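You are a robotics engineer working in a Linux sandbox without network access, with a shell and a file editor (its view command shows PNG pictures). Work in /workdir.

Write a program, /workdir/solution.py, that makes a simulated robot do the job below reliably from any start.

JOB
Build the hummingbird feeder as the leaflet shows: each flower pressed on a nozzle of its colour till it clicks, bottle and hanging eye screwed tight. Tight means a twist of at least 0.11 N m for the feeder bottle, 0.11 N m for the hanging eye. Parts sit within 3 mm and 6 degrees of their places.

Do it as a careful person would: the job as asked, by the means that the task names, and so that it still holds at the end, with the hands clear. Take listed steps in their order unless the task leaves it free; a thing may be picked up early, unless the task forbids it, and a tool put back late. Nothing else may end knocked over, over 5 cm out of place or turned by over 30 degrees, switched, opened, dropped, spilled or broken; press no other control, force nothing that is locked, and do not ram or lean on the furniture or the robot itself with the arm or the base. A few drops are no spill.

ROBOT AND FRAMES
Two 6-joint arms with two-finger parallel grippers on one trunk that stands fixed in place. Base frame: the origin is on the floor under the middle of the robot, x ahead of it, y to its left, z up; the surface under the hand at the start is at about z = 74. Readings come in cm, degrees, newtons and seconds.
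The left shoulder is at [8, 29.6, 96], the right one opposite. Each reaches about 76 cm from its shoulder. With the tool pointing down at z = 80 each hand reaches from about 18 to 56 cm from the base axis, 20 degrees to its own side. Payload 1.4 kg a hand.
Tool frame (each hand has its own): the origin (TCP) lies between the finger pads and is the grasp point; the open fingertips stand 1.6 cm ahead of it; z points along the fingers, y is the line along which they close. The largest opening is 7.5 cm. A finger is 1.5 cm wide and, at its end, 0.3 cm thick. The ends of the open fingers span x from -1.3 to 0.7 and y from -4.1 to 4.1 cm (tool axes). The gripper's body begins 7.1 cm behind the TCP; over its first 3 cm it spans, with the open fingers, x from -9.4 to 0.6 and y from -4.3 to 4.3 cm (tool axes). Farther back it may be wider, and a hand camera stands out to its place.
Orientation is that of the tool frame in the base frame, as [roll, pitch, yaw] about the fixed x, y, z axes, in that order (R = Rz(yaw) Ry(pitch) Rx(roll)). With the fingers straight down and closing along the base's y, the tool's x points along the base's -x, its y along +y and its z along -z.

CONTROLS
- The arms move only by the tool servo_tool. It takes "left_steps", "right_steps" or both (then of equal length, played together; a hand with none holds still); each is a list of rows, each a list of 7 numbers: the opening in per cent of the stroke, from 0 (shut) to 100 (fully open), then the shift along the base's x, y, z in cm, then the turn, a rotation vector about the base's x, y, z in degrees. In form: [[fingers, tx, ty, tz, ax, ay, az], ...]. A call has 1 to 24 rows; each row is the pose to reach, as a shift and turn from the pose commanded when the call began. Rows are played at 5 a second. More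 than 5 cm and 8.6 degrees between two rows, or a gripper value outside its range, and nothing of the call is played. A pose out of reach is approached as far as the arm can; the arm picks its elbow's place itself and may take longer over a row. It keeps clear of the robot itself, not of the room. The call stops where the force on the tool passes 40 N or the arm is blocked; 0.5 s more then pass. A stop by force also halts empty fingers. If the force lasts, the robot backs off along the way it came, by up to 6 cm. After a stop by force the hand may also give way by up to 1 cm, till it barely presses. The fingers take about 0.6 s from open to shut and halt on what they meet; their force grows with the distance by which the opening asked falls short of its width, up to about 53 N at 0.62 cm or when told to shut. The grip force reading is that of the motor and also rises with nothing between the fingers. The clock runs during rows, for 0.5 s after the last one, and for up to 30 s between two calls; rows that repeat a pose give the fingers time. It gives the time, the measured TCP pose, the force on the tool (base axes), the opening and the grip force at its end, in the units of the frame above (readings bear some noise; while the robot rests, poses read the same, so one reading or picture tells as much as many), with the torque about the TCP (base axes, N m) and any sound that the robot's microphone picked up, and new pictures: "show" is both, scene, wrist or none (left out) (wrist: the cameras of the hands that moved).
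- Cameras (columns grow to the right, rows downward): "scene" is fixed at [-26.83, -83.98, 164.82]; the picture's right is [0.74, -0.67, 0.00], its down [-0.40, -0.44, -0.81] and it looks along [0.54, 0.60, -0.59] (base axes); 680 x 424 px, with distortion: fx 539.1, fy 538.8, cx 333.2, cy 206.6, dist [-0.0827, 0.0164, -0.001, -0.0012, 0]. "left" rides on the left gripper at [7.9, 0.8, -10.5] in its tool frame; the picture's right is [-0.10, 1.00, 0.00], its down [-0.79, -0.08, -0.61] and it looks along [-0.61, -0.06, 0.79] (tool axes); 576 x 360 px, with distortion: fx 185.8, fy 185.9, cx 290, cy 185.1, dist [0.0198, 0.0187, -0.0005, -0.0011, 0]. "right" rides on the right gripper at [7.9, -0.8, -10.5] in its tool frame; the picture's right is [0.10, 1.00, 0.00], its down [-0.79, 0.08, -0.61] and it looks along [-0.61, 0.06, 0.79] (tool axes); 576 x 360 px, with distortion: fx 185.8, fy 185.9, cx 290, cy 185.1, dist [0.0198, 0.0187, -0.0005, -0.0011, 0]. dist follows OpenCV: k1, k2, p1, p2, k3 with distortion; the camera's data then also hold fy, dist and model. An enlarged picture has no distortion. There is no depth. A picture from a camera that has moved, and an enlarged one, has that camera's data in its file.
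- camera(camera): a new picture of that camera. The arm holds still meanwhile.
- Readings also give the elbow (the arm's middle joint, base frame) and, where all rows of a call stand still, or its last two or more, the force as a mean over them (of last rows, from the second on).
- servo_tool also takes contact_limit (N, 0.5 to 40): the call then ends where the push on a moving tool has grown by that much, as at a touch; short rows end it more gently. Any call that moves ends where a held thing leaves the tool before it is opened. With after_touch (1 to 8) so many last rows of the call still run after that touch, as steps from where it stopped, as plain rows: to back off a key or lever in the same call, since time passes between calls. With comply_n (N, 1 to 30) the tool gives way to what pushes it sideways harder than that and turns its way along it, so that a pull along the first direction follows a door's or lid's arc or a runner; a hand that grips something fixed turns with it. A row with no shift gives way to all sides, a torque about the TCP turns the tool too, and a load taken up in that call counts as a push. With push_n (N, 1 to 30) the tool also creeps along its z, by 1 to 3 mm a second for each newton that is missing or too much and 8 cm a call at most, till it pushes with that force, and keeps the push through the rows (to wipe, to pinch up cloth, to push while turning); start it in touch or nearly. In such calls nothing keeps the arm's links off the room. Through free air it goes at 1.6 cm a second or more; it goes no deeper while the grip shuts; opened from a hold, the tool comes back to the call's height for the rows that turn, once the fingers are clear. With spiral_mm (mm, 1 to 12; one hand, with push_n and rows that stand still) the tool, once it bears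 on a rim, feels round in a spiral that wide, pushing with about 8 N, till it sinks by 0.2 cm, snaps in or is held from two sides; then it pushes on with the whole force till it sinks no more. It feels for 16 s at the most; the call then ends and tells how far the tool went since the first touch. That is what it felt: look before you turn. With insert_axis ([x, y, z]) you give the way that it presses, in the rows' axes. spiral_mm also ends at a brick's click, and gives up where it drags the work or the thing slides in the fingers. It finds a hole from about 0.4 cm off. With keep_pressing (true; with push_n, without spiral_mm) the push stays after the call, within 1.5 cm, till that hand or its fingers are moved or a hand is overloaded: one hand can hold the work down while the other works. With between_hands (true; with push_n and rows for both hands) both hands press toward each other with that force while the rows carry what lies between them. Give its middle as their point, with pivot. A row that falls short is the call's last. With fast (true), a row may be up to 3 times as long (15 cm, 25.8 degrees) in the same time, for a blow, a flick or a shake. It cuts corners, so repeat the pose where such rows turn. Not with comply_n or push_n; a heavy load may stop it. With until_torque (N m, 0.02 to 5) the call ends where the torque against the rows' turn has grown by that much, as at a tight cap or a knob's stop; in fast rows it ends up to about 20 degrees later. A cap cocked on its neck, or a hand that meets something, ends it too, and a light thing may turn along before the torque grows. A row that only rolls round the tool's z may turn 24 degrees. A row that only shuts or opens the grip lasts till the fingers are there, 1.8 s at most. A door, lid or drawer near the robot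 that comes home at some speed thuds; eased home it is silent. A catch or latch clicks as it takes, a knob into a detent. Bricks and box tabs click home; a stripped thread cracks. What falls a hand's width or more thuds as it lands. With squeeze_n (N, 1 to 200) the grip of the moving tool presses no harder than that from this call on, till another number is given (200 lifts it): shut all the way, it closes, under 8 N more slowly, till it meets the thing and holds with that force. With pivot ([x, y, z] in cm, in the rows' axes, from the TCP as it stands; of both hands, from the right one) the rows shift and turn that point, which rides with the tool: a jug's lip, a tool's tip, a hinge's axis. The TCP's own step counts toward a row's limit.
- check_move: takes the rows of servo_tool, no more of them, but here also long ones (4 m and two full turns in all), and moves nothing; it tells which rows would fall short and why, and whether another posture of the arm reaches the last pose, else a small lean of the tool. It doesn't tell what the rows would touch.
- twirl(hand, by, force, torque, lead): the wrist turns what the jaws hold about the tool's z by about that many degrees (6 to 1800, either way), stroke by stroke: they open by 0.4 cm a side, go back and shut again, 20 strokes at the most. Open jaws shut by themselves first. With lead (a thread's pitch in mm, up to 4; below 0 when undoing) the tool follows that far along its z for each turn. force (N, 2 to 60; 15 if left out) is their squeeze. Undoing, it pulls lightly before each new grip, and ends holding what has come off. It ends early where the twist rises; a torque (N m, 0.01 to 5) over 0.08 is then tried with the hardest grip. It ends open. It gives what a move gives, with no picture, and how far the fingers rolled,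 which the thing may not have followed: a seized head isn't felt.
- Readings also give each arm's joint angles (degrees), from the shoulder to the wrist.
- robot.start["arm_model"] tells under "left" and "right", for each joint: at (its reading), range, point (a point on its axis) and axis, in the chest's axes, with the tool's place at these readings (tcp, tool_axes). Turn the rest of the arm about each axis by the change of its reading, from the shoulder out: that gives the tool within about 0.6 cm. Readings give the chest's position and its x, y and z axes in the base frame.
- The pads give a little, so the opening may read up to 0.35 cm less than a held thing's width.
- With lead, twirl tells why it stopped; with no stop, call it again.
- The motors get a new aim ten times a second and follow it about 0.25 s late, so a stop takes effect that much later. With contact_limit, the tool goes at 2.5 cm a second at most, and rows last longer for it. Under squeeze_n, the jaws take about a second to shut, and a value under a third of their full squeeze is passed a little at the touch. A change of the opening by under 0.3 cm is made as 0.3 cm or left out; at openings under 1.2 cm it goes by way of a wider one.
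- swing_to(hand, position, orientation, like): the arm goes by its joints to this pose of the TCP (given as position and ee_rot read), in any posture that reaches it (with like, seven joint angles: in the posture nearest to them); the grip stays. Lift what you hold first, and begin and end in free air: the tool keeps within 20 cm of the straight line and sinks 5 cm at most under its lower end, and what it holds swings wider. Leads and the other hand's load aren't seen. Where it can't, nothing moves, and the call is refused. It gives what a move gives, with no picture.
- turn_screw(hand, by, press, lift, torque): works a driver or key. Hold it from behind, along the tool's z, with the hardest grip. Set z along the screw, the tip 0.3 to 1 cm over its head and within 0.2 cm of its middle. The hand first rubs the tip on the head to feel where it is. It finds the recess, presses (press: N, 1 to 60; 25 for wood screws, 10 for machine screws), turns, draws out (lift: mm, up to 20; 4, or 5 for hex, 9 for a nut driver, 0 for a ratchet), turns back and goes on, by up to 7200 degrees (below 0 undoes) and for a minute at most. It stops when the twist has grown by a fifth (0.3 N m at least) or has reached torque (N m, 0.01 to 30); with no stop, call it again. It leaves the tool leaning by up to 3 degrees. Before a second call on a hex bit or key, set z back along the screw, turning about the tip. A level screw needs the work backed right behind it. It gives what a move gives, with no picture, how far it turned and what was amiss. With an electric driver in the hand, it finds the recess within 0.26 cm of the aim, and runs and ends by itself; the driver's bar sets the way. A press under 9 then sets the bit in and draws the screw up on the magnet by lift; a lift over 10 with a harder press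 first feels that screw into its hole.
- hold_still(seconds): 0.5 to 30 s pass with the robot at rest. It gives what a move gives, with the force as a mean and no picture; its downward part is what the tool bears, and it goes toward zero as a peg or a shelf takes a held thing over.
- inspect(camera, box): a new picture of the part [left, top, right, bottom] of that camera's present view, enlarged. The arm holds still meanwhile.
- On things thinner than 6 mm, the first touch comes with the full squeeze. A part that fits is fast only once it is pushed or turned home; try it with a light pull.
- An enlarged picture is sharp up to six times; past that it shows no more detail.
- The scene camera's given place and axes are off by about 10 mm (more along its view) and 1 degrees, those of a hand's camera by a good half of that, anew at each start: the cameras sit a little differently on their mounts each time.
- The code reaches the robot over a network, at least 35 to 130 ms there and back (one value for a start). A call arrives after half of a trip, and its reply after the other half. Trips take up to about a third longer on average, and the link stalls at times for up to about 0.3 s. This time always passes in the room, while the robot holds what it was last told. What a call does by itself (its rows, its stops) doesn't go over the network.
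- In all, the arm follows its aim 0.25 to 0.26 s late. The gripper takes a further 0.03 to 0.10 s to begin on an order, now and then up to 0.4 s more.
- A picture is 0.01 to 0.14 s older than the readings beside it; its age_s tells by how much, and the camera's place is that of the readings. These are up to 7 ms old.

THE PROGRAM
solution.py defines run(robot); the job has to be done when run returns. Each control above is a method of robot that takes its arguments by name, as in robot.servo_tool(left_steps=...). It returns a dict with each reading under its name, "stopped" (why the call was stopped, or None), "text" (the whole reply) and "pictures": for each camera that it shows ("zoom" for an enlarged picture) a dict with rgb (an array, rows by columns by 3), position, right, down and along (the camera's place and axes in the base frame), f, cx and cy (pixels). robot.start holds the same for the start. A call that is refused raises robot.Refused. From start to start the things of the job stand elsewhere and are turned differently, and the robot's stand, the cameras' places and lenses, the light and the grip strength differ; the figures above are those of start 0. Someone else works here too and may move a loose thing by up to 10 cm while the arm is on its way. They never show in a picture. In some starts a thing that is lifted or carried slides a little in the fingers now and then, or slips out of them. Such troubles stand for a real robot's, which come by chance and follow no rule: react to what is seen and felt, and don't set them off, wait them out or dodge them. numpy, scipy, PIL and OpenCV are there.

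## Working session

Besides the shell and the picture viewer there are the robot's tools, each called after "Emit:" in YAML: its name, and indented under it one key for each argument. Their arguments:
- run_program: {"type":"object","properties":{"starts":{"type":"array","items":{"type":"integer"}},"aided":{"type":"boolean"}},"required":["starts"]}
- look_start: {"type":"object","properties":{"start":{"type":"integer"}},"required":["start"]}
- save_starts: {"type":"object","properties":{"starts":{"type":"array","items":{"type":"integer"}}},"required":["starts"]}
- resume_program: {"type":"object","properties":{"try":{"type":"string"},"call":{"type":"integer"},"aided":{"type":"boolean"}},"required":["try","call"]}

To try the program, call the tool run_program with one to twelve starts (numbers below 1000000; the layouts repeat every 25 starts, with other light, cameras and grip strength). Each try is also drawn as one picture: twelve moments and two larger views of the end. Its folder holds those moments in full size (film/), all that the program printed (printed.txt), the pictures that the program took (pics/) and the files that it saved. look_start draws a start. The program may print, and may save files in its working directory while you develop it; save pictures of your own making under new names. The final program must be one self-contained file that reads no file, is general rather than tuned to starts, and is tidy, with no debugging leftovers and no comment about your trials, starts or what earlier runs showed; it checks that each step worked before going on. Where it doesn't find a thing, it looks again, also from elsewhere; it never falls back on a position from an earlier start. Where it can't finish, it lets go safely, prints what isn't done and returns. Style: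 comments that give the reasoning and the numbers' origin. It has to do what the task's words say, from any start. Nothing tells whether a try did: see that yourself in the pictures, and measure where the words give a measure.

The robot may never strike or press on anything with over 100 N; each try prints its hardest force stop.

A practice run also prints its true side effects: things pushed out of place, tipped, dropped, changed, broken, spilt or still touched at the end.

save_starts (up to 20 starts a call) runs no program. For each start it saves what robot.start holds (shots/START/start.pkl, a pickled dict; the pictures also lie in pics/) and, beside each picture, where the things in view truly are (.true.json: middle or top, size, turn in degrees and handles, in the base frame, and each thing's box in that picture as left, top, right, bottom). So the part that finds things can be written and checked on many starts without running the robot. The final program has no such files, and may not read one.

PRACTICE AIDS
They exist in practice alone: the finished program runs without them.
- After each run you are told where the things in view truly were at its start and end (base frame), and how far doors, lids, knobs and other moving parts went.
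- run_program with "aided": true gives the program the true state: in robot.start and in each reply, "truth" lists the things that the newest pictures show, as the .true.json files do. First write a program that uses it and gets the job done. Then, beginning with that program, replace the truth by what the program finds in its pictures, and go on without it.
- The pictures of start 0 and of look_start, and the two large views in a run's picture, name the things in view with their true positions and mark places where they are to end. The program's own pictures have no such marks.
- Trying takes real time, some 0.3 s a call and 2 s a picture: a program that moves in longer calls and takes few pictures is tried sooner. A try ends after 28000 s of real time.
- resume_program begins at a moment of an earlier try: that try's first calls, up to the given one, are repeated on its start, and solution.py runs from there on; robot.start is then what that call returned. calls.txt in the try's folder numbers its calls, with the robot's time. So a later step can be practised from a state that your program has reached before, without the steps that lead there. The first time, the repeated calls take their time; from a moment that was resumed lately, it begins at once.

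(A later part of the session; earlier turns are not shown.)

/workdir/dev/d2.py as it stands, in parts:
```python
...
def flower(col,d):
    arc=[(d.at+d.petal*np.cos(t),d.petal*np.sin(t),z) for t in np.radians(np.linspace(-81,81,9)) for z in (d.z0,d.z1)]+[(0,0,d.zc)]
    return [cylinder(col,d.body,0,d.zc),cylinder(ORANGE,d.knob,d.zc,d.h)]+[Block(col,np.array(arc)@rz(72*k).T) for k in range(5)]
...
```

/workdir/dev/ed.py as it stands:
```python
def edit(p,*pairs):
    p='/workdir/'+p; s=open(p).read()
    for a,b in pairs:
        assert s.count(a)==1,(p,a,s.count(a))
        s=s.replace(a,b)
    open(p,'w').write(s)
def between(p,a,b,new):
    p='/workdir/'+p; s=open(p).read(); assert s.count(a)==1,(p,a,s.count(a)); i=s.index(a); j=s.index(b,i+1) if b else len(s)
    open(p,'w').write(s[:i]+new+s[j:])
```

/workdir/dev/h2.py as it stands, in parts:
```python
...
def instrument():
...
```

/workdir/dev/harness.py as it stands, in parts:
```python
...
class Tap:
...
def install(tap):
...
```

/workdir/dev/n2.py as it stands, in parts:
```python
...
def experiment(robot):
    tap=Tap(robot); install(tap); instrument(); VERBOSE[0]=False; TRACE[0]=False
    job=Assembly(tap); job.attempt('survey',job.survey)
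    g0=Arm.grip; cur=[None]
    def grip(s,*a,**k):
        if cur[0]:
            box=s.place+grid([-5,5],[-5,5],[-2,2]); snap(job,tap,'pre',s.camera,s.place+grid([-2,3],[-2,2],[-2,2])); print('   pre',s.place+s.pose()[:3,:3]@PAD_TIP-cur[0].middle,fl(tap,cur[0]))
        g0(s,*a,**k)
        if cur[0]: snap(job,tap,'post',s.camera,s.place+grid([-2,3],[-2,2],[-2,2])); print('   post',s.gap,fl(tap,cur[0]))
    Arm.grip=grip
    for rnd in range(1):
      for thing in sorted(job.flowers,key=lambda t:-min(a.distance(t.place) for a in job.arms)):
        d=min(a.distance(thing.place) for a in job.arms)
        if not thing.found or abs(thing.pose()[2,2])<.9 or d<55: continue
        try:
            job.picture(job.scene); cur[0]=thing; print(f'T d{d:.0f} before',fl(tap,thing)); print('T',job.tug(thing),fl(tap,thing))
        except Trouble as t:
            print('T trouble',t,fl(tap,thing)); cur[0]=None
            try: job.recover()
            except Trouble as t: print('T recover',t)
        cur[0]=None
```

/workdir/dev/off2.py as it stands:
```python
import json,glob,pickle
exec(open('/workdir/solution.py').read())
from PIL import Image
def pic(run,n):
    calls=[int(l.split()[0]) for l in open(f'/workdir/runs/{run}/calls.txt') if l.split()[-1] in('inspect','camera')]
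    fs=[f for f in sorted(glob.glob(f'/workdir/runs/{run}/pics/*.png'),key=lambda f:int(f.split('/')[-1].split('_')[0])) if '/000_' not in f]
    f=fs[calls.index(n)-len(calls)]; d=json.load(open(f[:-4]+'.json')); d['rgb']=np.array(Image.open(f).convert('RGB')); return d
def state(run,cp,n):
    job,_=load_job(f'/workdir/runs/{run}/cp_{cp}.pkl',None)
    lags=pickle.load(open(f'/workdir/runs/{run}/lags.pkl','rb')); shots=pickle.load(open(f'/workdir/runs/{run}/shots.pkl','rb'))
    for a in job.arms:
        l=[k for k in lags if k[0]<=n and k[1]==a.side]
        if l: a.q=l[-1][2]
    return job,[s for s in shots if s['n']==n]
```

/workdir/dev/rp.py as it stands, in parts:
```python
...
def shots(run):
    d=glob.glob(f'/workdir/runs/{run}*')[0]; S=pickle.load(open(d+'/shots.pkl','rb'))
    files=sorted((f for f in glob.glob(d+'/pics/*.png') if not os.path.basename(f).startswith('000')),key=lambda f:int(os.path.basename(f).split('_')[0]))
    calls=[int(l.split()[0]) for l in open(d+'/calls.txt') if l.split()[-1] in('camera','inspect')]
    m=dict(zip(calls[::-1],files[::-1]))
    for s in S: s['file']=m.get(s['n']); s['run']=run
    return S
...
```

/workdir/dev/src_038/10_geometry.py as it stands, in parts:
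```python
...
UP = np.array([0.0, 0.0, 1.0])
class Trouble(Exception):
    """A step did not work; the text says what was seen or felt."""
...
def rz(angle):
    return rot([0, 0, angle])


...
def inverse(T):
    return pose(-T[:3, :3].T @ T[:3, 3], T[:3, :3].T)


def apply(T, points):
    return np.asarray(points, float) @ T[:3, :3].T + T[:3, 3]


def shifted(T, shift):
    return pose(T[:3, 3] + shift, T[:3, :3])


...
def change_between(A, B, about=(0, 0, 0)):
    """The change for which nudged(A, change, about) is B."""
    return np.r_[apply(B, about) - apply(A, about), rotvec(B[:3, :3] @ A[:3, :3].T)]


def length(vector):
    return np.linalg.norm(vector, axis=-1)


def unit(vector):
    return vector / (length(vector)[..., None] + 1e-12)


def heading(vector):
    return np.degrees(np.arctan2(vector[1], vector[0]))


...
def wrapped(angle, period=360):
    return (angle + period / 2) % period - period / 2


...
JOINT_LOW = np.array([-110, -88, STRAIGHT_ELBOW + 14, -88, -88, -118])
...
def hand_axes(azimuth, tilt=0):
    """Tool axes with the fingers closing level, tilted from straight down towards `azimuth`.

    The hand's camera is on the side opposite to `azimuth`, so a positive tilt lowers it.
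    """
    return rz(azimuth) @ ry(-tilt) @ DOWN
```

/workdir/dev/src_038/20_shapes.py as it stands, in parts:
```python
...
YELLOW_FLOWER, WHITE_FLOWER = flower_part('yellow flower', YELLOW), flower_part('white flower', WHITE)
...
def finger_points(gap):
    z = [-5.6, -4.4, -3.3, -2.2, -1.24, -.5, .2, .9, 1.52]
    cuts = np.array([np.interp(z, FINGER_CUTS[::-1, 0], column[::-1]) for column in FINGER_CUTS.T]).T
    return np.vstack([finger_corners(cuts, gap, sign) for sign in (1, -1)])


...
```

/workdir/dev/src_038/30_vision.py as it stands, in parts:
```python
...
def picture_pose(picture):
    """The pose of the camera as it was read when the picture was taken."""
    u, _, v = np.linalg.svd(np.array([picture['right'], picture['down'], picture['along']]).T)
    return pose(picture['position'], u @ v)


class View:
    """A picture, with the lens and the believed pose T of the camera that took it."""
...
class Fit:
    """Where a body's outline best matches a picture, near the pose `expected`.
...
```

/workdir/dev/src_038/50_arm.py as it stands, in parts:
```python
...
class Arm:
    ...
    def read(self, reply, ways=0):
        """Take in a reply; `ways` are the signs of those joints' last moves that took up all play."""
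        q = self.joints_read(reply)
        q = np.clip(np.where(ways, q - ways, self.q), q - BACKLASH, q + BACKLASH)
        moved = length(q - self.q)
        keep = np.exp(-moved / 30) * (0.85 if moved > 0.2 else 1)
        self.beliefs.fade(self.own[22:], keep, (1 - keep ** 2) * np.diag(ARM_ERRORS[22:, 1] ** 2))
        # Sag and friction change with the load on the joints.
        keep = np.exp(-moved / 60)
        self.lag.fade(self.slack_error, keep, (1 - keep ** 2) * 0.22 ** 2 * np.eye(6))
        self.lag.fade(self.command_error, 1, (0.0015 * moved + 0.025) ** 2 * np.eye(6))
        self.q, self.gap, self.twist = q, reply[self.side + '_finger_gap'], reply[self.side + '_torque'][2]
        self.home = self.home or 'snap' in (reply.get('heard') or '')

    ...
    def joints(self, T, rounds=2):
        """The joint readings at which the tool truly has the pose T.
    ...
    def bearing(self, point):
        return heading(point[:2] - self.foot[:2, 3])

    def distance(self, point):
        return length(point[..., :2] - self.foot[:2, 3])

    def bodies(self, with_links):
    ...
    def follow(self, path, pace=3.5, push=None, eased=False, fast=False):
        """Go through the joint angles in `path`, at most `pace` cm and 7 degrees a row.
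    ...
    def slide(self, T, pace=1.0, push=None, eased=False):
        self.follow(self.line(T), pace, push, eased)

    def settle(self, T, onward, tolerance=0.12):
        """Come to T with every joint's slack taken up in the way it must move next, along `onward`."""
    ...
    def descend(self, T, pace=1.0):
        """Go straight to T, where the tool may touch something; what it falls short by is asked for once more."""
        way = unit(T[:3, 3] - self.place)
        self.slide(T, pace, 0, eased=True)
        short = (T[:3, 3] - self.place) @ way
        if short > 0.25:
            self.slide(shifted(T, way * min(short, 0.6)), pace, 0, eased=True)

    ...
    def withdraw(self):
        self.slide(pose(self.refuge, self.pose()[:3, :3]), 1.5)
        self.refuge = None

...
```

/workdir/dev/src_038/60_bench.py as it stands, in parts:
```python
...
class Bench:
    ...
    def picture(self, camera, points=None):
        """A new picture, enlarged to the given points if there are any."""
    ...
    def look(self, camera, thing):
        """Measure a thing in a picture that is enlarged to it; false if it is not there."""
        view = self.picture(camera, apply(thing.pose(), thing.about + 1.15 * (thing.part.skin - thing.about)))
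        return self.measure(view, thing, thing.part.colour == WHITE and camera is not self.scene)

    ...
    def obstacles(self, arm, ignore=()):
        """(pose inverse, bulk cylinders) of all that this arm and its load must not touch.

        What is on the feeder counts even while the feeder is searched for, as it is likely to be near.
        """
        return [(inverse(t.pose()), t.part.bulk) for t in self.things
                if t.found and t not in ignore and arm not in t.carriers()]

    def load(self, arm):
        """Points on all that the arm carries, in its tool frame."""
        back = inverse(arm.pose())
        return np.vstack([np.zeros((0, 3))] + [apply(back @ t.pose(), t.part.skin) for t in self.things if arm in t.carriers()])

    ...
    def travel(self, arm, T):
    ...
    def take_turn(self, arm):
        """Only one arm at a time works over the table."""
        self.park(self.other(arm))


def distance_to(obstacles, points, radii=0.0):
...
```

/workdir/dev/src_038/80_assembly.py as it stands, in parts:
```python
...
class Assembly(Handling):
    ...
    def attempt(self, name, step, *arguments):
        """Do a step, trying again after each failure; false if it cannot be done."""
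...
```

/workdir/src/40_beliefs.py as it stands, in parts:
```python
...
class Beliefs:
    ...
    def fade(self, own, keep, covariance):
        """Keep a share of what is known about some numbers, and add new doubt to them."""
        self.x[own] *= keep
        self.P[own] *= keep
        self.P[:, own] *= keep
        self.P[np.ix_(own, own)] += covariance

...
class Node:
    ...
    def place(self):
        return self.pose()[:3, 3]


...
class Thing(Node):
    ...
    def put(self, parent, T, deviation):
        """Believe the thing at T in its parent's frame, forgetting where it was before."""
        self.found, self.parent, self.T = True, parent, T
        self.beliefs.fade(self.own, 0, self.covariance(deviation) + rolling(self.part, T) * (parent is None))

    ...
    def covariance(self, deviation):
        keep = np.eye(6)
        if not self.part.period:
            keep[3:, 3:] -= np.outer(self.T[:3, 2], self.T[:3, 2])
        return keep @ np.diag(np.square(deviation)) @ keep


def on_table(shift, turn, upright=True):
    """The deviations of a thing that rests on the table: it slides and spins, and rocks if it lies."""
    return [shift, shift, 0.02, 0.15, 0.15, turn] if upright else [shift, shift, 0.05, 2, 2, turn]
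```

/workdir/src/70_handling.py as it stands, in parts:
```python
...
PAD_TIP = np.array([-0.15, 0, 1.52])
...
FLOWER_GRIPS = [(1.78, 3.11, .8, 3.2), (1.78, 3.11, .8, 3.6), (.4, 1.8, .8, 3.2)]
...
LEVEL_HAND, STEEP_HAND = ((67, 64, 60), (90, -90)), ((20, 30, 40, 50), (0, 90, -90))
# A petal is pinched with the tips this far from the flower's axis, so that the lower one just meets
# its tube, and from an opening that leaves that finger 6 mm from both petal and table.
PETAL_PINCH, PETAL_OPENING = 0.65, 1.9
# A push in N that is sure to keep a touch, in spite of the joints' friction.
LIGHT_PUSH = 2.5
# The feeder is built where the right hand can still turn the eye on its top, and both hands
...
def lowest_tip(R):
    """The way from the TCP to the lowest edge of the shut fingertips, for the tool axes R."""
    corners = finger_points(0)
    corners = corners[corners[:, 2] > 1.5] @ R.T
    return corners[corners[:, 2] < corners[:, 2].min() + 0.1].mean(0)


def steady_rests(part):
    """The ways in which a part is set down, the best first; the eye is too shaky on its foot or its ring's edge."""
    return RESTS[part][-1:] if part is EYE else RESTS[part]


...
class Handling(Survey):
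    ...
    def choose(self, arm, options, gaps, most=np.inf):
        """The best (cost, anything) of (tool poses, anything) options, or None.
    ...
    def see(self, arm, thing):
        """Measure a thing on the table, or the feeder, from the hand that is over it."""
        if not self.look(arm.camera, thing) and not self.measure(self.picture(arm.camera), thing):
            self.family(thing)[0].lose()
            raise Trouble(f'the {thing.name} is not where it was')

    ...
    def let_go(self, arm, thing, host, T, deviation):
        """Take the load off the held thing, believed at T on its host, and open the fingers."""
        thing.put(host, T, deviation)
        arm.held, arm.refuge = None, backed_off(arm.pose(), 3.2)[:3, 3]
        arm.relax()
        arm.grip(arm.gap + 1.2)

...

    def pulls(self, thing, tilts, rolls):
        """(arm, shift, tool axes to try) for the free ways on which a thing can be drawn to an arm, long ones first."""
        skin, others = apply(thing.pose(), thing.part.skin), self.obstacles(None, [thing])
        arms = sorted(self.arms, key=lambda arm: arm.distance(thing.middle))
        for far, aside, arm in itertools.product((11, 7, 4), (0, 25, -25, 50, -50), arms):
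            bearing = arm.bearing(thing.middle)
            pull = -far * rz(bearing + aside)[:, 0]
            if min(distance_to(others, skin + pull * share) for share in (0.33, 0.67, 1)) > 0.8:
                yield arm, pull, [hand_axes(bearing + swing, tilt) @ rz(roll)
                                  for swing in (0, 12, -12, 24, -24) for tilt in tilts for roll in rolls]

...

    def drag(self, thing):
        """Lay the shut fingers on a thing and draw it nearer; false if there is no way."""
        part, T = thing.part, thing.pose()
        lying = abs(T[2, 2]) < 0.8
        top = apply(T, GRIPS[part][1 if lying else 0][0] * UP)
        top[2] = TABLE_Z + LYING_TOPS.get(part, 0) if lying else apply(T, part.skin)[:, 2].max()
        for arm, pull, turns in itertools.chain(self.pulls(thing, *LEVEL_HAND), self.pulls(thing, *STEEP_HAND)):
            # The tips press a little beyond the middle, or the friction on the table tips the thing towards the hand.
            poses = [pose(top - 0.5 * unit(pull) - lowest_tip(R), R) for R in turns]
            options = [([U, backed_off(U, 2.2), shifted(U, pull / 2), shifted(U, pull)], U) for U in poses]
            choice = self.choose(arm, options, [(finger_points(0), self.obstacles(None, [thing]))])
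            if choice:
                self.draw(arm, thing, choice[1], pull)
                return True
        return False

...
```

View /workdir/pics/a.png

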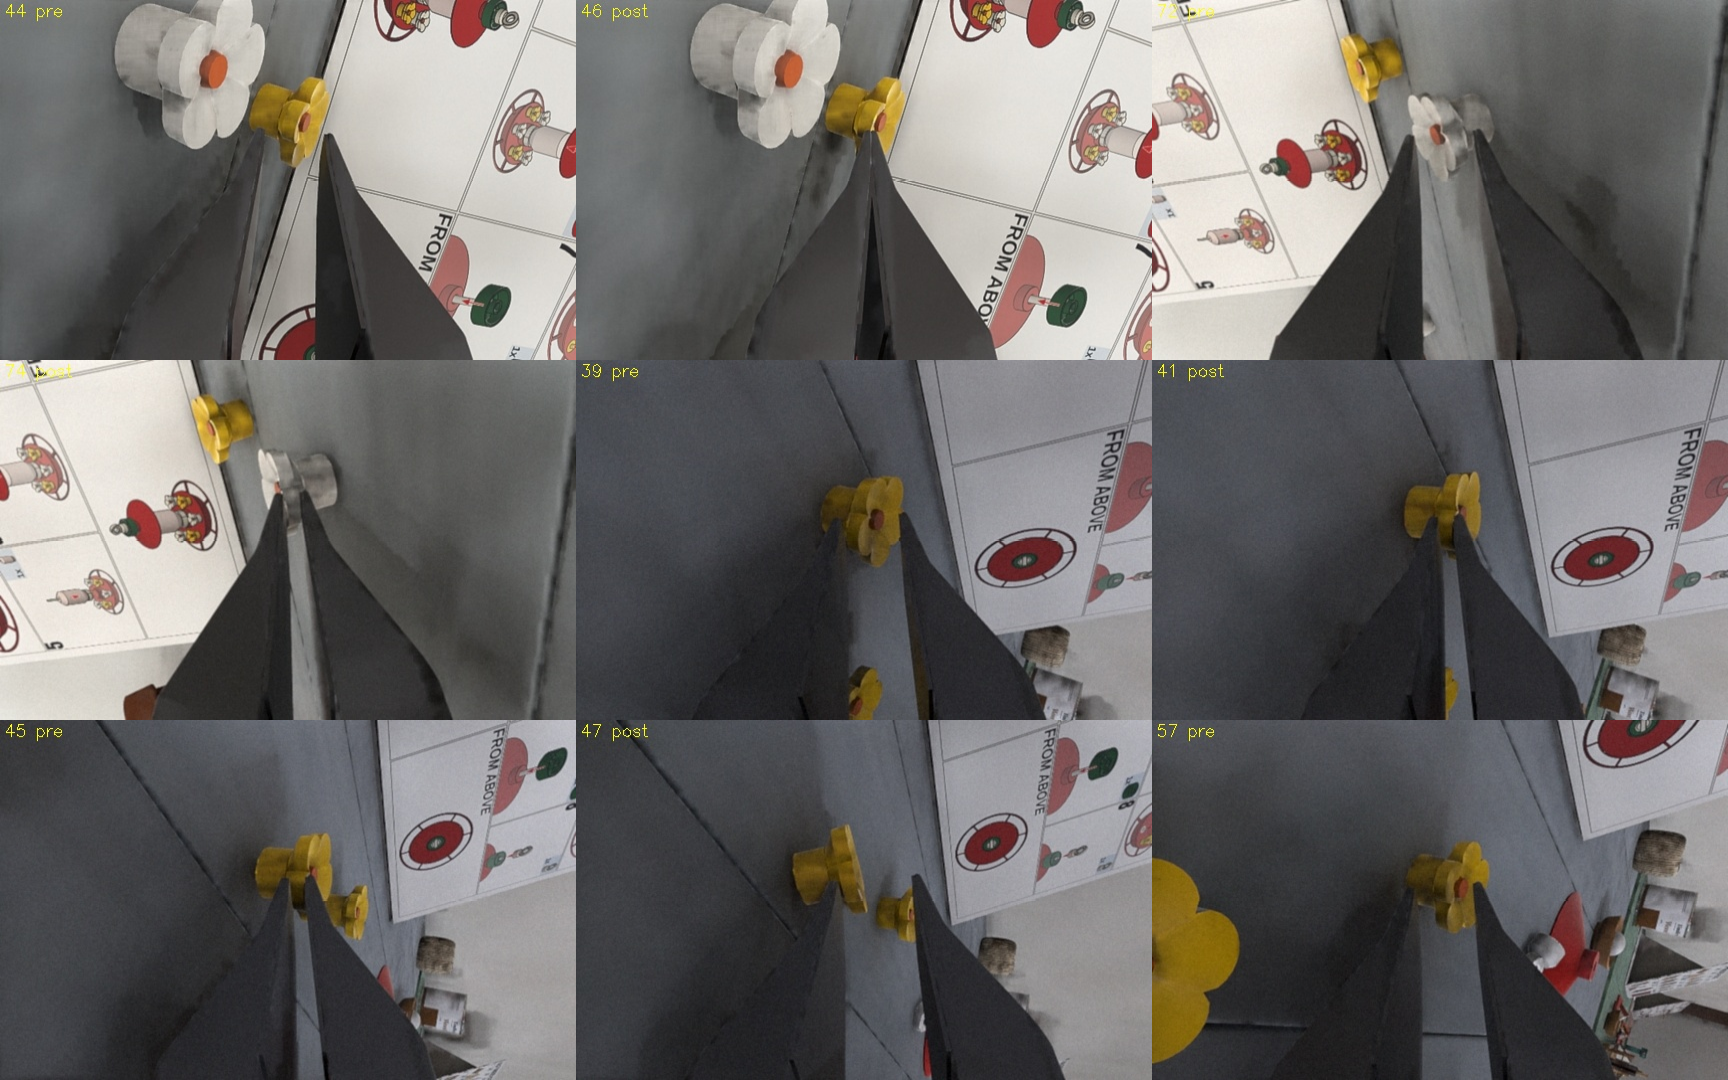

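```bash
cd /workdir; python3 - <<'EOF'
import pickle,numpy as np
np.set_printoptions(precision=2,suppress=True,linewidth=170)
for r in ('152','177'):
    S=pickle.load(open(f'/workdir/runs/040_start{r}/shots.pkl','rb')); L=pickle.load(open(f'/workdir/runs/040_start{r}/lags.pkl','rb'))
    for s in S:
        if 30<s['n']<42: print(s['n'],s['name'],round(s['quality'],2),s['expected'][:3,3],s['T'][:3,3],np.sqrt(np.diag(s['doubt']))[:3],'cam',s['C'][:3,3])
    for l in L:
        if 30<l[0]<46: print('  ',l[0],l[2],'cmd-q',l[3]-l[2],l[5],l[8])
EOF
```

```text
33 yellow flower 0.66 [73.35  4.05 74.  ] [72.91  4.21 73.64] [0.4  0.37 0.53] cam [56.93  5.58 83.82]
38 yellow flower 0.79 [73.32  4.07 74.  ] [73.34  4.37 73.91] [0.16 0.12 0.13] cam [57.22  5.43 81.33]
   32 [ 21.44  75.58  54.11 -18.77   7.6  -89.99] cmd-q [ 0.15  1.41 -1.28 -0.95  0.51 -0.28] [ 1.  1. -1. -1.  1. -1.] travel
   34 [ 21.32  80.11  52.74 -22.74   7.56 -90.21] cmd-q [ 0.49  0.61 -0.36  0.58 -0.21 -0.22] [ 1.  1. -1.  1. -1. -1.] settle
   35 [ 21.49  80.1   53.34 -23.14   7.53 -89.99] cmd-q [ 0.41  0.62 -0.99  1.06 -0.12 -0.42] [ 1.  1. -1.  1. -1. -1.] settle
   36 [ 21.51  80.13  53.04 -22.86   7.67 -90.15] cmd-q [ 0.4   0.54 -0.73  0.83 -0.23 -0.29] [ 1.  1. -1.  1. -1. -1.] settle
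   37 [ 21.42  80.    52.55 -22.53   7.87 -90.22] cmd-q [ 0.48  0.64 -0.27  0.54 -0.44 -0.21] [ 1.  1. -1.  1. -1. -1.] settle
   39 [ 21.68  80.51  51.38 -22.29   7.76 -90.42] cmd-q [ 0.47  0.67 -0.02  0.74 -0.5  -0.24] [ 1.  1. -1.  1. -1. -1.] settle
   40 [ 21.84  80.63  52.15 -22.09   7.3  -90.34] cmd-q [ 0.29  0.54 -0.68  0.57 -0.06 -0.29] [ 1.  1. -1.  1. -1. -1.] settle
   41 [ 21.75  80.46  52.29 -22.35   7.5  -90.09] cmd-q [ 0.36  0.65 -0.79  0.78 -0.24 -0.53] [ 1.  1. -1.  1. -1. -1.] settle
   42 [ 21.77  80.57  51.99 -22.47   7.27 -90.43] cmd-q [ 0.32  0.5  -0.47  0.9   0.   -0.2 ] [ 1.  1. -1.  1. -1. -1.] settle
   43 [ 21.93  88.62  36.52 -14.95   7.3  -90.4 ] cmd-q [ 0.33  1.08 -1.35  1.07 -0.16 -0.29] [ 0.  1. -1.  1. -0. -0.] slide
   45 [ 21.93  89.16  35.17 -14.04   7.31 -90.39] cmd-q [ 0.33  0.54 -0.01  0.16 -0.17 -0.31] 0 grip
34 yellow flower 0.76 [73.43  4.68 74.  ] [73.03  4.8  73.66] [0.4  0.37 0.55] cam [57.86  4.7  84.28]
36 yellow flower 0.79 [73.4   4.71 74.  ] [73.4   4.74 73.9 ] [0.14 0.09 0.11] cam [57.7   4.93 81.51]
   31 [67.46 11.37 87.64 79.3  -0.34  5.49] cmd-q [ 0.24 -0.77  0.58 -0.6  -0.17  0.28] [ 1. -1.  1. -1. -0.  1.] travel
   33 [ 21.43  76.4   52.68 -18.57   7.62 -90.35] cmd-q [ 0.39  0.76  0.15 -1.35  0.21 -0.21] [ 1.  1. -1. -1.  0. -1.] travel
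   35 [ 21.95  80.26  52.39 -22.68   7.   -90.22] cmd-q [ 0.2   0.63 -0.23  0.59  0.09 -0.42] [ 1.  1. -1.  1. -1. -1.] settle
   37 [ 21.73  80.15  52.74 -22.7    7.43 -90.46] cmd-q [ 0.42  0.94 -0.83  0.81 -0.25 -0.3 ] [ 1.  1. -1.  1. -1. -1.] settle
   38 [ 21.89  88.65  36.41 -15.37   7.37 -90.55] cmd-q [ 0.43  0.92 -0.57  1.03 -0.35 -0.28] [ 0.  1. -1.  1. -0. -0.] slide
   40 [ 21.94  89.    35.6  -14.42   7.17 -90.67] cmd-q [ 0.38  0.57  0.24  0.08 -0.16 -0.16] 0 grip
   42 [ 21.98  86.23  38.29 -12.84   7.   -90.67] cmd-q [ 0.32 -1.39  1.01 -1.02 -0.02 -0.14] [ 0. -1.  1.  1. -0. -0.] slide
   43 [ 15.46  68.08  86.5  -48.18  13.32 -88.22] cmd-q [-0.46 -1.36  0.68 -0.93  0.41  0.2 ] [-1. -1.  1. -1.  1.  1.] slide
   44 [ 15.29  69.26  86.62 -50.3   13.46 -88.55] cmd-q [-0.31  1.09 -1.12  0.26  0.34 -0.09] [-0.  1. -1. -1.  0. -0.] slide
```

```bash
cd /workdir; cat > /tmp/t.py <<'EOF'
exec(open('/workdir/dev/off2.py').read())
class Cam:
    def __init__(s,T): s.T=T; s.name='x'
    def pose(s): return s.T
for run,ns,pre in (('040_start152',(33,38),44),('040_start177',(34,36),39),('040_start157',(33,36),39),('040_start150',(32,34),37),('040_start157',(52,54),57),('040_start152',(66,68),72)):
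    S=pickle.load(open(f'/workdir/runs/{run}/shots.pkl','rb'))
    for n in (*ns,pre):
        s=[k for k in S if k['n']==min(n,ns[-1])][0]; p=pic(run,n); part=WHITE_FLOWER if 'white' in s['name'] else YELLOW_FLOWER
        C=s['C']
        if n==pre: C=C@inverse(picture_pose(pic(run,ns[-1])))@picture_pose(p)
        v=View(p,Cam(C)); ray=apply(s['T'],part.middle)-v.place
        D=np.diag([.3]*3+[3,3,3])**2; D[:3,:3]+=np.outer(ray,ray)*.05**2
        f=Fit(v,part.solids,part.middle,s['T'],D,[])
        f=Fit(v,part.solids,part.middle,f.T,D,[])
        print(run,n,'believed',length(ray).round(2),'free',length(apply(f.T,part.middle)-v.place).round(2),'q',round(f.quality,2),'d',change_between(s['T'],f.T,part.middle),'sd',np.sqrt(unit(ray)@f.covariance[:3,:3]@unit(ray)).round(2))
EOF
OMP_NUM_THREADS=1 python3 /tmp/t.py
```

```text
040_start152 33 believed 18.41 free 18.39 q 0.67 d [-0.02  0.    0.01  0.11 -0.23  0.36] sd 0.11
040_start152 38 believed 17.33 free 17.36 q 0.78 d [ 0.02  0.   -0.01  0.12  0.06  0.01] sd 0.11
040_start152 44 believed 15.68 free 16.37 q 0.79 d [ 0.65  0.15 -0.31  0.17 -0.29  0.65] sd 0.14
040_start177 34 believed 17.88 free 17.86 q 0.79 d [-0.01  0.    0.01  0.05 -0.12  0.08] sd 0.11
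040_start177 36 believed 16.98 free 17.0 q 0.79 d [ 0.02 -0.   -0.01  0.13  0.07 -0.14] sd 0.11
040_start177 39 believed 15.23 free 15.97 q 0.73 d [ 0.68  0.15 -0.33  0.05  0.02 -0.13] sd 0.13
040_start157 33 believed 18.95 free 18.94 q 0.78 d [-0.01  0.01  0.01 -0.28  0.24 -0.14] sd 0.12
040_start157 36 believed 17.25 free 17.27 q 0.76 d [ 0.01 -0.01 -0.01 -0.27  0.12  0.06] sd 0.11
040_start157 39 believed 15.37 free 15.44 q 0.71 d [-0.03 -0.08 -0.05 -0.04 -0.3   0.23] sd 0.12
040_start150 32 believed 18.35 free 18.34 q 0.84 d [-0.01 -0.01  0.01 -0.05  0.01 -0.07] sd 0.12
040_start150 34 believed 17.18 free 17.2 q 0.85 d [ 0.02  0.01 -0.01  0.    0.03 -0.07] sd 0.12
040_start150 37 believed 15.22 free 15.34 q 0.77 d [ 0.05  0.12 -0.05  0.11 -0.13  0.31] sd 0.14
040_start157 52 believed 18.57 free 18.55 q 0.84 d [-0.01  0.02  0.02 -0.26  0.33 -0.04] sd 0.11
040_start157 54 believed 17.29 free 17.3 q 0.79 d [ 0.   -0.01 -0.   -0.15  0.03  0.35] sd 0.11
040_start157 57 believed 15.45 free 15.57 q 0.67 d [ 0.04 -0.08 -0.07 -0.01 -0.39 -1.13] sd 0.13
040_start152 66 believed 17.08 free 17.05 q 0.86 d [-0.03 -0.01  0.02  0.13 -0.1  -0.02] sd 0.12
040_start152 68 believed 16.59 free 16.59 q 0.81 d [-0.    0.    0.    0.09 -0.11 -0.19] sd 0.12
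040_start152 72 believed 14.59 free 14.66 q 0.73 d [ 0.04  0.01 -0.09  0.17 -0.33 -0.21] sd 0.14
```

```bash
cd /workdir; cat > /tmp/t.py <<'EOF'
exec(open('/workdir/dev/off2.py').read())
class Cam:
    def __init__(s,T): s.T=T; s.name='x'
    def pose(s): return s.T
for run,ns,pre in (('040_start152',(33,38),44),('040_start177',(34,36),39)):
    S=pickle.load(open(f'/workdir/runs/{run}/shots.pkl','rb'))
    s=[k for k in S if k['n']==ns[-1]][0]
    W=[T for n,T in s['others'] if n=='white flower']; W=min(W,key=lambda T:length(T[:3,3]-s['T'][:3,3]))
    for n in (*ns,pre,pre+2):
        p=pic(run,n); C=s['C']@inverse(picture_pose(pic(run,ns[-1])))@picture_pose(p)
        v=View(p,Cam(C)); out=f'{run} {n} cam{C[:3,3]} f{p["f"]:.0f}'
        for part,T in ((WHITE_FLOWER,W),(YELLOW_FLOWER,s['T'])):
            ray=apply(T,part.middle)-v.place
            D=np.diag([.4]*3+[3,3,3])**2; D[:3,:3]+=np.outer(ray,ray)*.05**2
            f=Fit(v,part.solids,part.middle,T,D,[]); f=Fit(v,part.solids,part.middle,f.T,D,[])
            out+=f' | q{f.quality:.2f} {apply(f.T,part.middle)}'
        print(out)
EOF
OMP_NUM_THREADS=1 python3 /tmp/t.py; python3 - <<'EOF'
import pickle
s=pickle.load(open('/workdir/shots/0/start.pkl','rb'))
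for j in s['arm_model']['right']['joints'] if isinstance(s['arm_model']['right'],dict) and 'joints' in s['arm_model']['right'] else s['arm_model']['right'].items(): print(j)
EOF
```

```text
040_start152 33 cam[57.46  5.84 84.19] f583 | q0.87 [66.32  5.75 75.26] | q0.69 [73.44  4.46 75.19]
040_start152 38 cam[57.22  5.43 81.33] f549 | q0.87 [66.1   5.64 75.17] | q0.76 [73.36  4.36 75.05]
040_start152 44 cam[58.65  6.45 80.13] f446 | q0.83 [66.78  5.81 74.84] | q0.79 [73.99  4.51 74.74]
040_start152 46 cam[58.77  6.51 80.16] f446 | q0.84 [66.91  5.87 74.83] | q0.69 [74.14  4.57 74.73]
040_start177 34 cam[58.37  4.85 84.63] f556 | q0.82 [66.37  6.16 75.29] | q0.78 [73.53  4.93 75.2 ]
040_start177 36 cam[57.7   4.93 81.51] f532 | q0.88 [66.21  5.98 75.14] | q0.79 [73.42  4.74 75.05]
040_start177 39 cam[59.28  5.5  80.7 ] f426 | q0.92 [66.83  6.13 74.84] | q0.75 [74.08  4.89 74.73]
040_start177 41 cam[59.33  5.55 80.63] f426 | q0.89 [66.9   6.15 74.85] | q0.70 [74.12  4.91 74.75]
('at', [46.89, 22.3, 0.0, 80.27, 76.89, 89.38, 46.61])
('range', [[-148.0, 173.0], [-88.0, 118.0], [0.0, 0.0], [2.0, 175.0], [-88.0, 88.0], [2.0, 178.0], [-118.0, 118.0]])
('point', [[6.0, -30.0, -4.09], [7.37, -28.54, 0.0], [7.37, -28.54, 0.0], [14.21, -21.23, 24.43], [31.45, -2.82, 24.95], [34.2, 0.12, 17.59], [31.49, -2.72, 14.03]])
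('axis', [[0.0, 0.0, 1.0], [-0.73, 0.6835, 0.0], [0.0, 0.0, 0.0], [-0.73, 0.6835, 0.0], [-0.73, 0.6835, 0.0], [-0.6834, -0.73, -0.0095], [-0.0014, 0.0144, -0.9999]])
('slides', [False, False, False, False, False, False, False])
('tcp', [27.07, -2.55, 0.93])
('tool_axes', [[-1.0, -0.0049, 0.0013], [-0.0049, 0.9999, 0.0144], [-0.0014, 0.0144, -0.9999]])
```

```bash
cd /workdir; python3 - <<'EOF'
import pickle,numpy as np
np.set_printoptions(precision=2,suppress=True,linewidth=170)
for r,a,b in (('157',34,39),('150',32,37),('152',66,72)):
    L=pickle.load(open(f'/workdir/runs/040_start{r}/lags.pkl','rb'))
    for l in L:
        if a<l[0]<b: print(r,l[0],l[2],'cmd-q',l[3]-l[2],l[5],l[8])
EOF
dev/pm 2 800 040_start152:38,44 040_start177:36,39; python3 -c "
from PIL import Image
im=Image.open('/workdir/runs/040_start177/film.png'); print(im.size)"; ls runs/040_start177/film
```

```text
157 35 [-28.59  69.07  72.6  -23.2    5.23 -86.14] cmd-q [ 0.31  0.72 -0.33  0.5  -0.23 -0.48] [ 1.  1. -1.  1. -1. -1.] settle
157 37 [-28.62  69.07  72.55 -23.04   5.34 -86.07] cmd-q [ 0.41  0.78 -0.37  0.38 -0.49 -0.48] [ 1.  1. -1.  1. -1. -1.] settle
157 38 [-28.41  74.86  62.3  -18.6    5.08 -86.44] cmd-q [ 0.36  0.64  0.27 -0.14 -0.38 -0.21] [ 0.  1. -1.  1. -0. -0.] slide
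150 33 [  8.91  67.6   76.02 -24.65  -8.25  84.31] cmd-q [-0.4   1.   -0.9   0.82  0.28  0.34] [-1.  1. -1.  1.  1.  1.] settle
150 35 [  9.    67.74  75.89 -24.85  -8.39  84.38] cmd-q [-0.49  0.92 -0.91  1.15  0.37  0.24] [-1.  1. -1.  1.  1.  1.] settle
150 36 [  8.78  73.06  66.51 -20.79  -8.38  84.39] cmd-q [-0.51  1.12 -0.84  0.92  0.53  0.32] [-0.  1. -1.  1.  0.  0.] slide
152 67 [-20.56  58.84  96.08 -36.83   8.25  98.8 ] cmd-q [ 0.42  0.77 -0.64  0.85 -0.44 -0.58] [ 1.  1. -1.  1. -1. -1.] settle
152 69 [-20.53  58.85  96.06 -36.73   7.96  98.44] cmd-q [ 0.38  0.8  -0.63  0.71 -0.08 -0.32] [ 1.  1. -1.  1. -1. -1.] settle
152 70 [-20.59  58.82  95.94 -36.94   8.38  98.47] cmd-q [ 0.47  0.81 -0.55  0.97 -0.47 -0.32] [ 1.  1. -1.  1. -1. -1.] settle
152 71 [-19.94  63.31  88.85 -34.32   7.62  98.08] cmd-q [ 0.26  0.8  -0.49  0.86 -0.1  -0.13] [ 1.  1. -1.  1. -1. -0.] slide
(1280, 1000)
00_0s.png
01_13s.png
02_25s.png
03_44s.png
04_54s.png
05_68s.png
06_80s.png
07_88s.png
08_101s.png
09_123s.png
10_135s.png
11_151s.png
```

```bash
cd /workdir; cat > dev/n3.py <<'EOF'
def experiment(robot):
    tap=Tap(robot); install(tap); instrument(); VERBOSE[0]=False; TRACE[0]=False
    job=Assembly(tap); job.attempt('survey',job.survey)
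    thing=max(job.flowers,key=lambda t:t.place[0])
    for arm in job.arms:
        print('arm',arm.side,'errors',job.beliefs.x[arm.own][:6],'sd',np.sqrt(np.diag(job.beliefs.P))[arm.own][:6])
        job.take_turn(arm); b=arm.bearing(thing.place); R=hand_axes(b,62)@rz(-90); arm.opening=4
        P=lambda d:pose(arm.foot[:3,3]*[1,1,0]+rz(b)@[d,0,80],R)
        job.travel(arm,P(64)); job.look(arm.camera,thing)
        for d in (64,67,69,71,72,73,74,74.6,73,71,67):
            q=arm.joints(P(d))
            if q[2]<JOINT_LOW[2]-2: continue
            arm.follow([q],1.5,eased=True); r=tap.last
            v=job.picture(arm.camera,apply(thing.pose(),1.3*thing.part.skin)); T=thing.pose(); ray=thing.middle-v.place
            D=np.diag([.4]*3+[3,3,3])**2; D[:3,:3]+=np.outer(ray,ray)*.05**2
            f=Fit(v,thing.part.solids,thing.about,T,D,job.bodies(arm.camera,[thing])); f=Fit(v,thing.part.solids,thing.about,f.T,D,job.bodies(arm.camera,[thing]))
            print(d,'q',arm.q[1:4],'read',[r[arm.side+'_joint angles'][k] for k in (1,3,4)],f'q{f.quality:.2f}',change_between(T,f.T,thing.about)[:3]@rz(b),'F',r[arm.side+'_force'])
EOF
dev/mk n3.py
```

```text
(no output)
```

Emit:
run_program:
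  starts: [177]
  aided: true

```text
start 177: the program ran to its end; ended at 116 s after 76 calls; force stops 0; side effects: none; picture: runs/041_start177/film.png
truly, at the start (base frame, cm): feeder basin middle [43.0, -6.8, 76.7], turned 4.0 degrees; feeder cover middle [41.7, 10.9, 74.9], turned 177.0 degrees; rain hood middle [74.2, -31.1, 75.7], turned 179.0 degrees; ant cup middle [38.2, -21.2, 75.0], turned -99.0 degrees; yellow feeder flower middle [50.8, 22.6, 75.0], turned 18.0 degrees; white feeder flower middle [68.2, 5.8, 75.0], turned -26.0 degrees; yellow feeder flower middle [54.4, 28.5, 75.0], turned -79.0 degrees; white feeder flower middle [73.0, 27.0, 75.0], turned 163.0 degrees; yellow feeder flower middle [75.5, 4.5, 75.0], turned -94.0 degrees; white feeder flower middle [42.0, 30.0, 75.0], turned -72.0 degrees; feeder bottle middle [55.7, -24.4, 76.8], turned -29.0 degrees; table football ball middle [55.7, -38.2, 76.3], turned 45.0 degrees; small wooden dish middle [55.7, -38.7, 75.4], turned -124.0 degrees
truly, at the end (base frame, cm): feeder basin middle [43.0, -6.8, 76.7], turned 4.0 degrees; feeder cover middle [41.7, 10.9, 74.9], turned 177.0 degrees; rain hood middle [74.2, -31.1, 75.7], turned 179.0 degrees; ant cup middle [38.2, -21.2, 75.0], turned -99.0 degrees; yellow feeder flower middle [50.8, 22.6, 75.0], turned 18.0 degrees; white feeder flower middle [68.2, 5.8, 75.0], turned -26.0 degrees; yellow feeder flower middle [54.4, 28.5, 75.0], turned -79.0 degrees; white feeder flower middle [73.0, 27.0, 75.0], turned 163.0 degrees; yellow feeder flower middle [75.5, 4.5, 75.0], turned -94.0 degrees; white feeder flower middle [42.0, 30.0, 75.0], turned -72.0 degrees; feeder bottle middle [55.7, -24.4, 76.8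], turned -29.0 degrees; hanging eye middle [58.9, -5.2, 74.9], turned 68.0 degrees; leaflet middle [90.2, 1.3, 87.3], turned -90.0 degrees; table football ball middle [55.7, -38.2, 76.3], turned 45.0 degrees; small wooden dish middle [55.7, -38.7, 75.4], turned -124.0 degrees
67 q [ 63.99  78.93 -30.41] read [63.9, 78.9, -30.4] q0.86 [-0.03 -0.06  0.09] F [6.4, 3.4, -2.2]
stat {'route': [12.0, 1.0], 'servo_tool': [38.0, 103.0], 'inspect': [32.0, 39.0], 'fit': [311.0, 15.0], 'camera': [6.0, 6.0]} real 169
```

```bash
cd /workdir; grep -v "^   route" runs/041_start177/log.txt | cut -c1-170
```

```text
arm left errors [-0.19 -0.46  1.44  0.68  0.86 -2.52] sd [1.01 0.9  1.18 1.04 0.53 0.59]
64 q [ 61.65  84.32 -29.87] read [61.6, 84.3, -29.8] q0.79 [0.03 0.01 0.01] F [5.4, -0.6, -3.6]
67 q [ 66.94  72.39 -23.78] read [67.0, 72.4, -23.7] q0.71 [ 0.07 -0.04  0.02] F [-7.1, 1.7, 2.5]
69 q [ 71.27  62.81 -18.22] read [71.4, 62.8, -18.3] q0.80 [ 0.17 -0.02  0.03] F [-7.3, 2.3, 2.8]
71 q [ 76.66  51.11 -12.13] read [76.7, 51.1, -12.1] q0.80 [ 0.31 -0.02 -0.01] F [-8.8, 2.7, 2.4]
72 q [80.47 42.9  -7.73] read [80.6, 42.8, -7.6] q0.79 [ 0.38 -0.01  0.01] F [-10.6, 2.3, 2.5]
73 q [85.59 32.41 -2.37] read [85.6, 32.5, -2.5] q0.78 [ 0.56 -0.04 -0.  ] F [-10.7, 3.1, 3.1]
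73 q [85.63 32.85 -2.65] read [85.7, 32.9, -2.7] q0.78 [ 0.65 -0.    0.11] F [4.1, -2.0, -1.9]
71 q [ 77.36  50.28 -11.39] read [77.3, 50.2, -11.3] q0.79 [ 0.32 -0.01  0.03] F [10.2, -1.8, -3.1]
67 q [ 66.93  71.94 -23.2 ] read [66.9, 71.9, -23.2] q0.69 [ 0.09 -0.03  0.08] F [8.2, -1.3, -3.2]
arm right errors [ 0.79 -0.08  3.29  2.08 -2.6   2.14] sd [1.   0.91 1.22 1.07 0.53 0.59]
64 q [ 59.48  89.81 -36.58] read [59.4, 89.8, -36.6] q0.80 [-0.1  -0.01  0.07] F [4.3, 2.8, -3.2]
67 q [ 63.76  79.46 -30.92] read [63.8, 79.5, -30.9] q0.83 [-0.01 -0.06  0.01] F [-5.7, -3.2, 1.9]
69 q [ 67.51  70.64 -25.75] read [67.6, 70.4, -25.6] q0.85 [ 0.04 -0.03  0.03] F [-5.7, -4.0, 2.0]
71 q [ 72.25  59.96 -19.81] read [72.3, 60.0, -19.9] q0.81 [ 0.24 -0.06  0.01] F [-7.5, -4.6, 1.8]
72 q [ 74.99  54.29 -16.88] read [75.1, 54.3, -16.9] q0.80 [ 0.35 -0.06  0.01] F [-8.9, -4.7, 2.3]
73 q [ 77.8   48.02 -13.52] read [77.9, 47.9, -13.4] q0.81 [ 0.57 -0.05 -0.03] F [-9.2, -4.4, 2.4]
74 q [82.22 39.43 -9.15] read [82.3, 39.5, -9.1] q0.82 [ 1.03 -0.03 -0.07] F [-10.4, -5.5, 2.8]
74.6 q [85.34 33.84 -5.69] read [85.4, 33.8, -5.7] q0.79 [ 1.6  -0.04 -0.08] F [-12.4, -7.5, 3.1]
73 q [ 78.47  46.59 -12.46] read [78.4, 46.6, -12.4] q0.81 [-0.65 -0.15 -2.54] F [10.5, 6.3, -2.5]
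71 q [ 72.78  59.62 -19.19] read [72.7, 59.7, -19.3] q0.79 [ 0.27 -0.05  0.07] F [8.5, 3.5, -2.4]
67 q [ 63.99  78.93 -30.41] read [63.9, 78.9, -30.4] q0.86 [-0.03 -0.06  0.09] F [6.4, 3.4, -2.2]
stat {'route': [12.0, 1.0], 'servo_tool': [38.0, 103.0], 'inspect': [32.0, 39.0], 'fit': [311.0, 15.0], 'camera': [6.0, 6.0]} real 169
```

```bash
cd /workdir; cat > /tmp/e.py <<'EOF'
import sys; sys.path.insert(0,'/workdir/dev')
from ed import *
edit('src/50_arm.py',("""        # Sag and friction change with the load on the joints.
""","""        # The last centimetre or two of reach that the readings show may not be there in truth.
        stretch = 0.06 * (min(q[2], 55) - min(self.q[2], 55)) * rz(q[0])[:, 0]
        self.beliefs.fade(self.own[22:25], 1, np.outer(stretch, stretch))
        # Sag and friction change with the load on the joints.
"""))
between('src/70_handling.py',"# A petal is pinched with","# A push in N that is sure",'''# A petal is pinched with the tips this far from the flower's axis, so that the lower one just meets
# its tube, from an opening that leaves that finger 6 mm from both petal and table. Under 8 N the
# fingers shut slowly, which does not flick the flower away.
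PETAL_PINCH, PETAL_OPENING, PETAL_SQUEEZE = 0.45, 1.9, 7
''')
between('src/70_handling.py',"    def pulls(self","    def drag(self, thing):",'''    def pulls(self, thing):
        """(arm, shift) for the free ways on which a thing can be drawn to an arm, the best first."""
        skin, others = apply(thing.pose(), thing.part.skin), self.obstacles(None, [thing])
        arms = sorted(self.arms, key=lambda arm: arm.distance(thing.middle))
        for arm, far, aside in itertools.product(arms, (11, 7, 4), (0, 25, -25, 50, -50)):
            pull = -far * rz(arm.bearing(thing.middle) + aside)[:, 0]
            if min(distance_to(others, skin + pull * share) for share in (0.33, 0.67, 1)) > 0.8:
                yield arm, pull

    def tug(self, flower):
        """Bring a standing flower nearer by the edge of a petal, as it tips over if it is drawn; false if there is no way."""
        petals, gaps = apply(flower.pose(), FLOWER_GRIPS[0][0] * UP), [(finger_points(PETAL_OPENING), self.obstacles(None, [flower]))]
        for most_off, (arm, pull) in itertools.product((16, 36), self.pulls(flower)):
            options = []
            for R in stretched_hands(arm.bearing(petals), *LEVEL_HAND):
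                # The tips get the best hold where a petal points straight at them.
                if abs(wrapped(heading(-R[:, 2]) - heading(flower.pose()[:3, 0]), 72)) <= most_off:
                    T = pose(petals - PETAL_PINCH * unit(R[:, 2] * [1, 1, 0]) - R @ PAD_TIP, R)
                    options.append(([shifted(T, way + back) for way in (0, pull / 2, pull) for back in (0, -2.2 * R[:, 2])], T))
            choice = self.choose(arm, options, gaps)
            if choice:
                self.pinch(arm, flower, choice[1], pull)
                return True
        return False

    def pinch(self, arm, flower, T, pull):
        self.take_turn(arm)
        arm.opening, back, planned = PETAL_OPENING, -2.2 * T[:3, 2], flower.middle

        def seen_pinch():
            self.see(arm, flower)
            if length(flower.middle - planned) > 2.5:
                raise Trouble(f'the {flower.name} is not where its pinch was planned')
            return shifted(T, flower.middle - planned)

        self.travel(arm, shifted(T, back + 2.5 * UP))
        for _ in range(2):
            arm.settle(shifted(seen_pinch(), back), -back, 0.2)
        arm.refuge = arm.place
        arm.descend(shifted(T, flower.middle - planned + back / 4), 0.5)
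        arm.descend(seen_pinch(), 0.3)
        arm.grip(0, squeeze_n=PETAL_SQUEEZE)
        if arm.gap < 0.2:
            raise Trouble(f'the fingers missed the petal of the {flower.name}')
        start = arm.pose()
        try:
            arm.slide(shifted(start, 1.3 * UP), push=0)
            arm.slide(shifted(start, pull + 1.3 * UP), 1.5)
            arm.descend(shifted(start, pull - 0.1 * UP), 0.4)
        finally:
            flower.put(None, shifted(flower.pose(), (arm.place - start[:3, 3]) * [1, 1, 0]), on_table(0.7, 10))
            arm.refuge = arm.place + back
        arm.grip(PETAL_OPENING)
        arm.withdraw()
        self.see(arm, flower)

''')
edit('src/70_handling.py',("""        for arm, pull, turns in itertools.chain(self.pulls(thing, *LEVEL_HAND), self.pulls(thing, *STEEP_HAND)):
""","""        for hand, (arm, pull) in itertools.product((LEVEL_HAND, STEEP_HAND), self.pulls(thing)):
"""),("lowest_tip(R), R) for R in turns]","lowest_tip(R), R) for R in stretched_hands(arm.bearing(top), *hand)]"),
("def steady_rests(part):",'''def stretched_hands(bearing, tilts, rolls):
    return [hand_axes(bearing + swing, tilt) @ rz(roll) for swing in range(-24, 25, 8) for tilt in tilts for roll in rolls]


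def steady_rests(part):'''))
EOF
python3 /tmp/e.py; sed -i 's/d<55: continue/d<50: continue/' dev/n2.py; dev/mk n2.py
```

```text
(no output)
```

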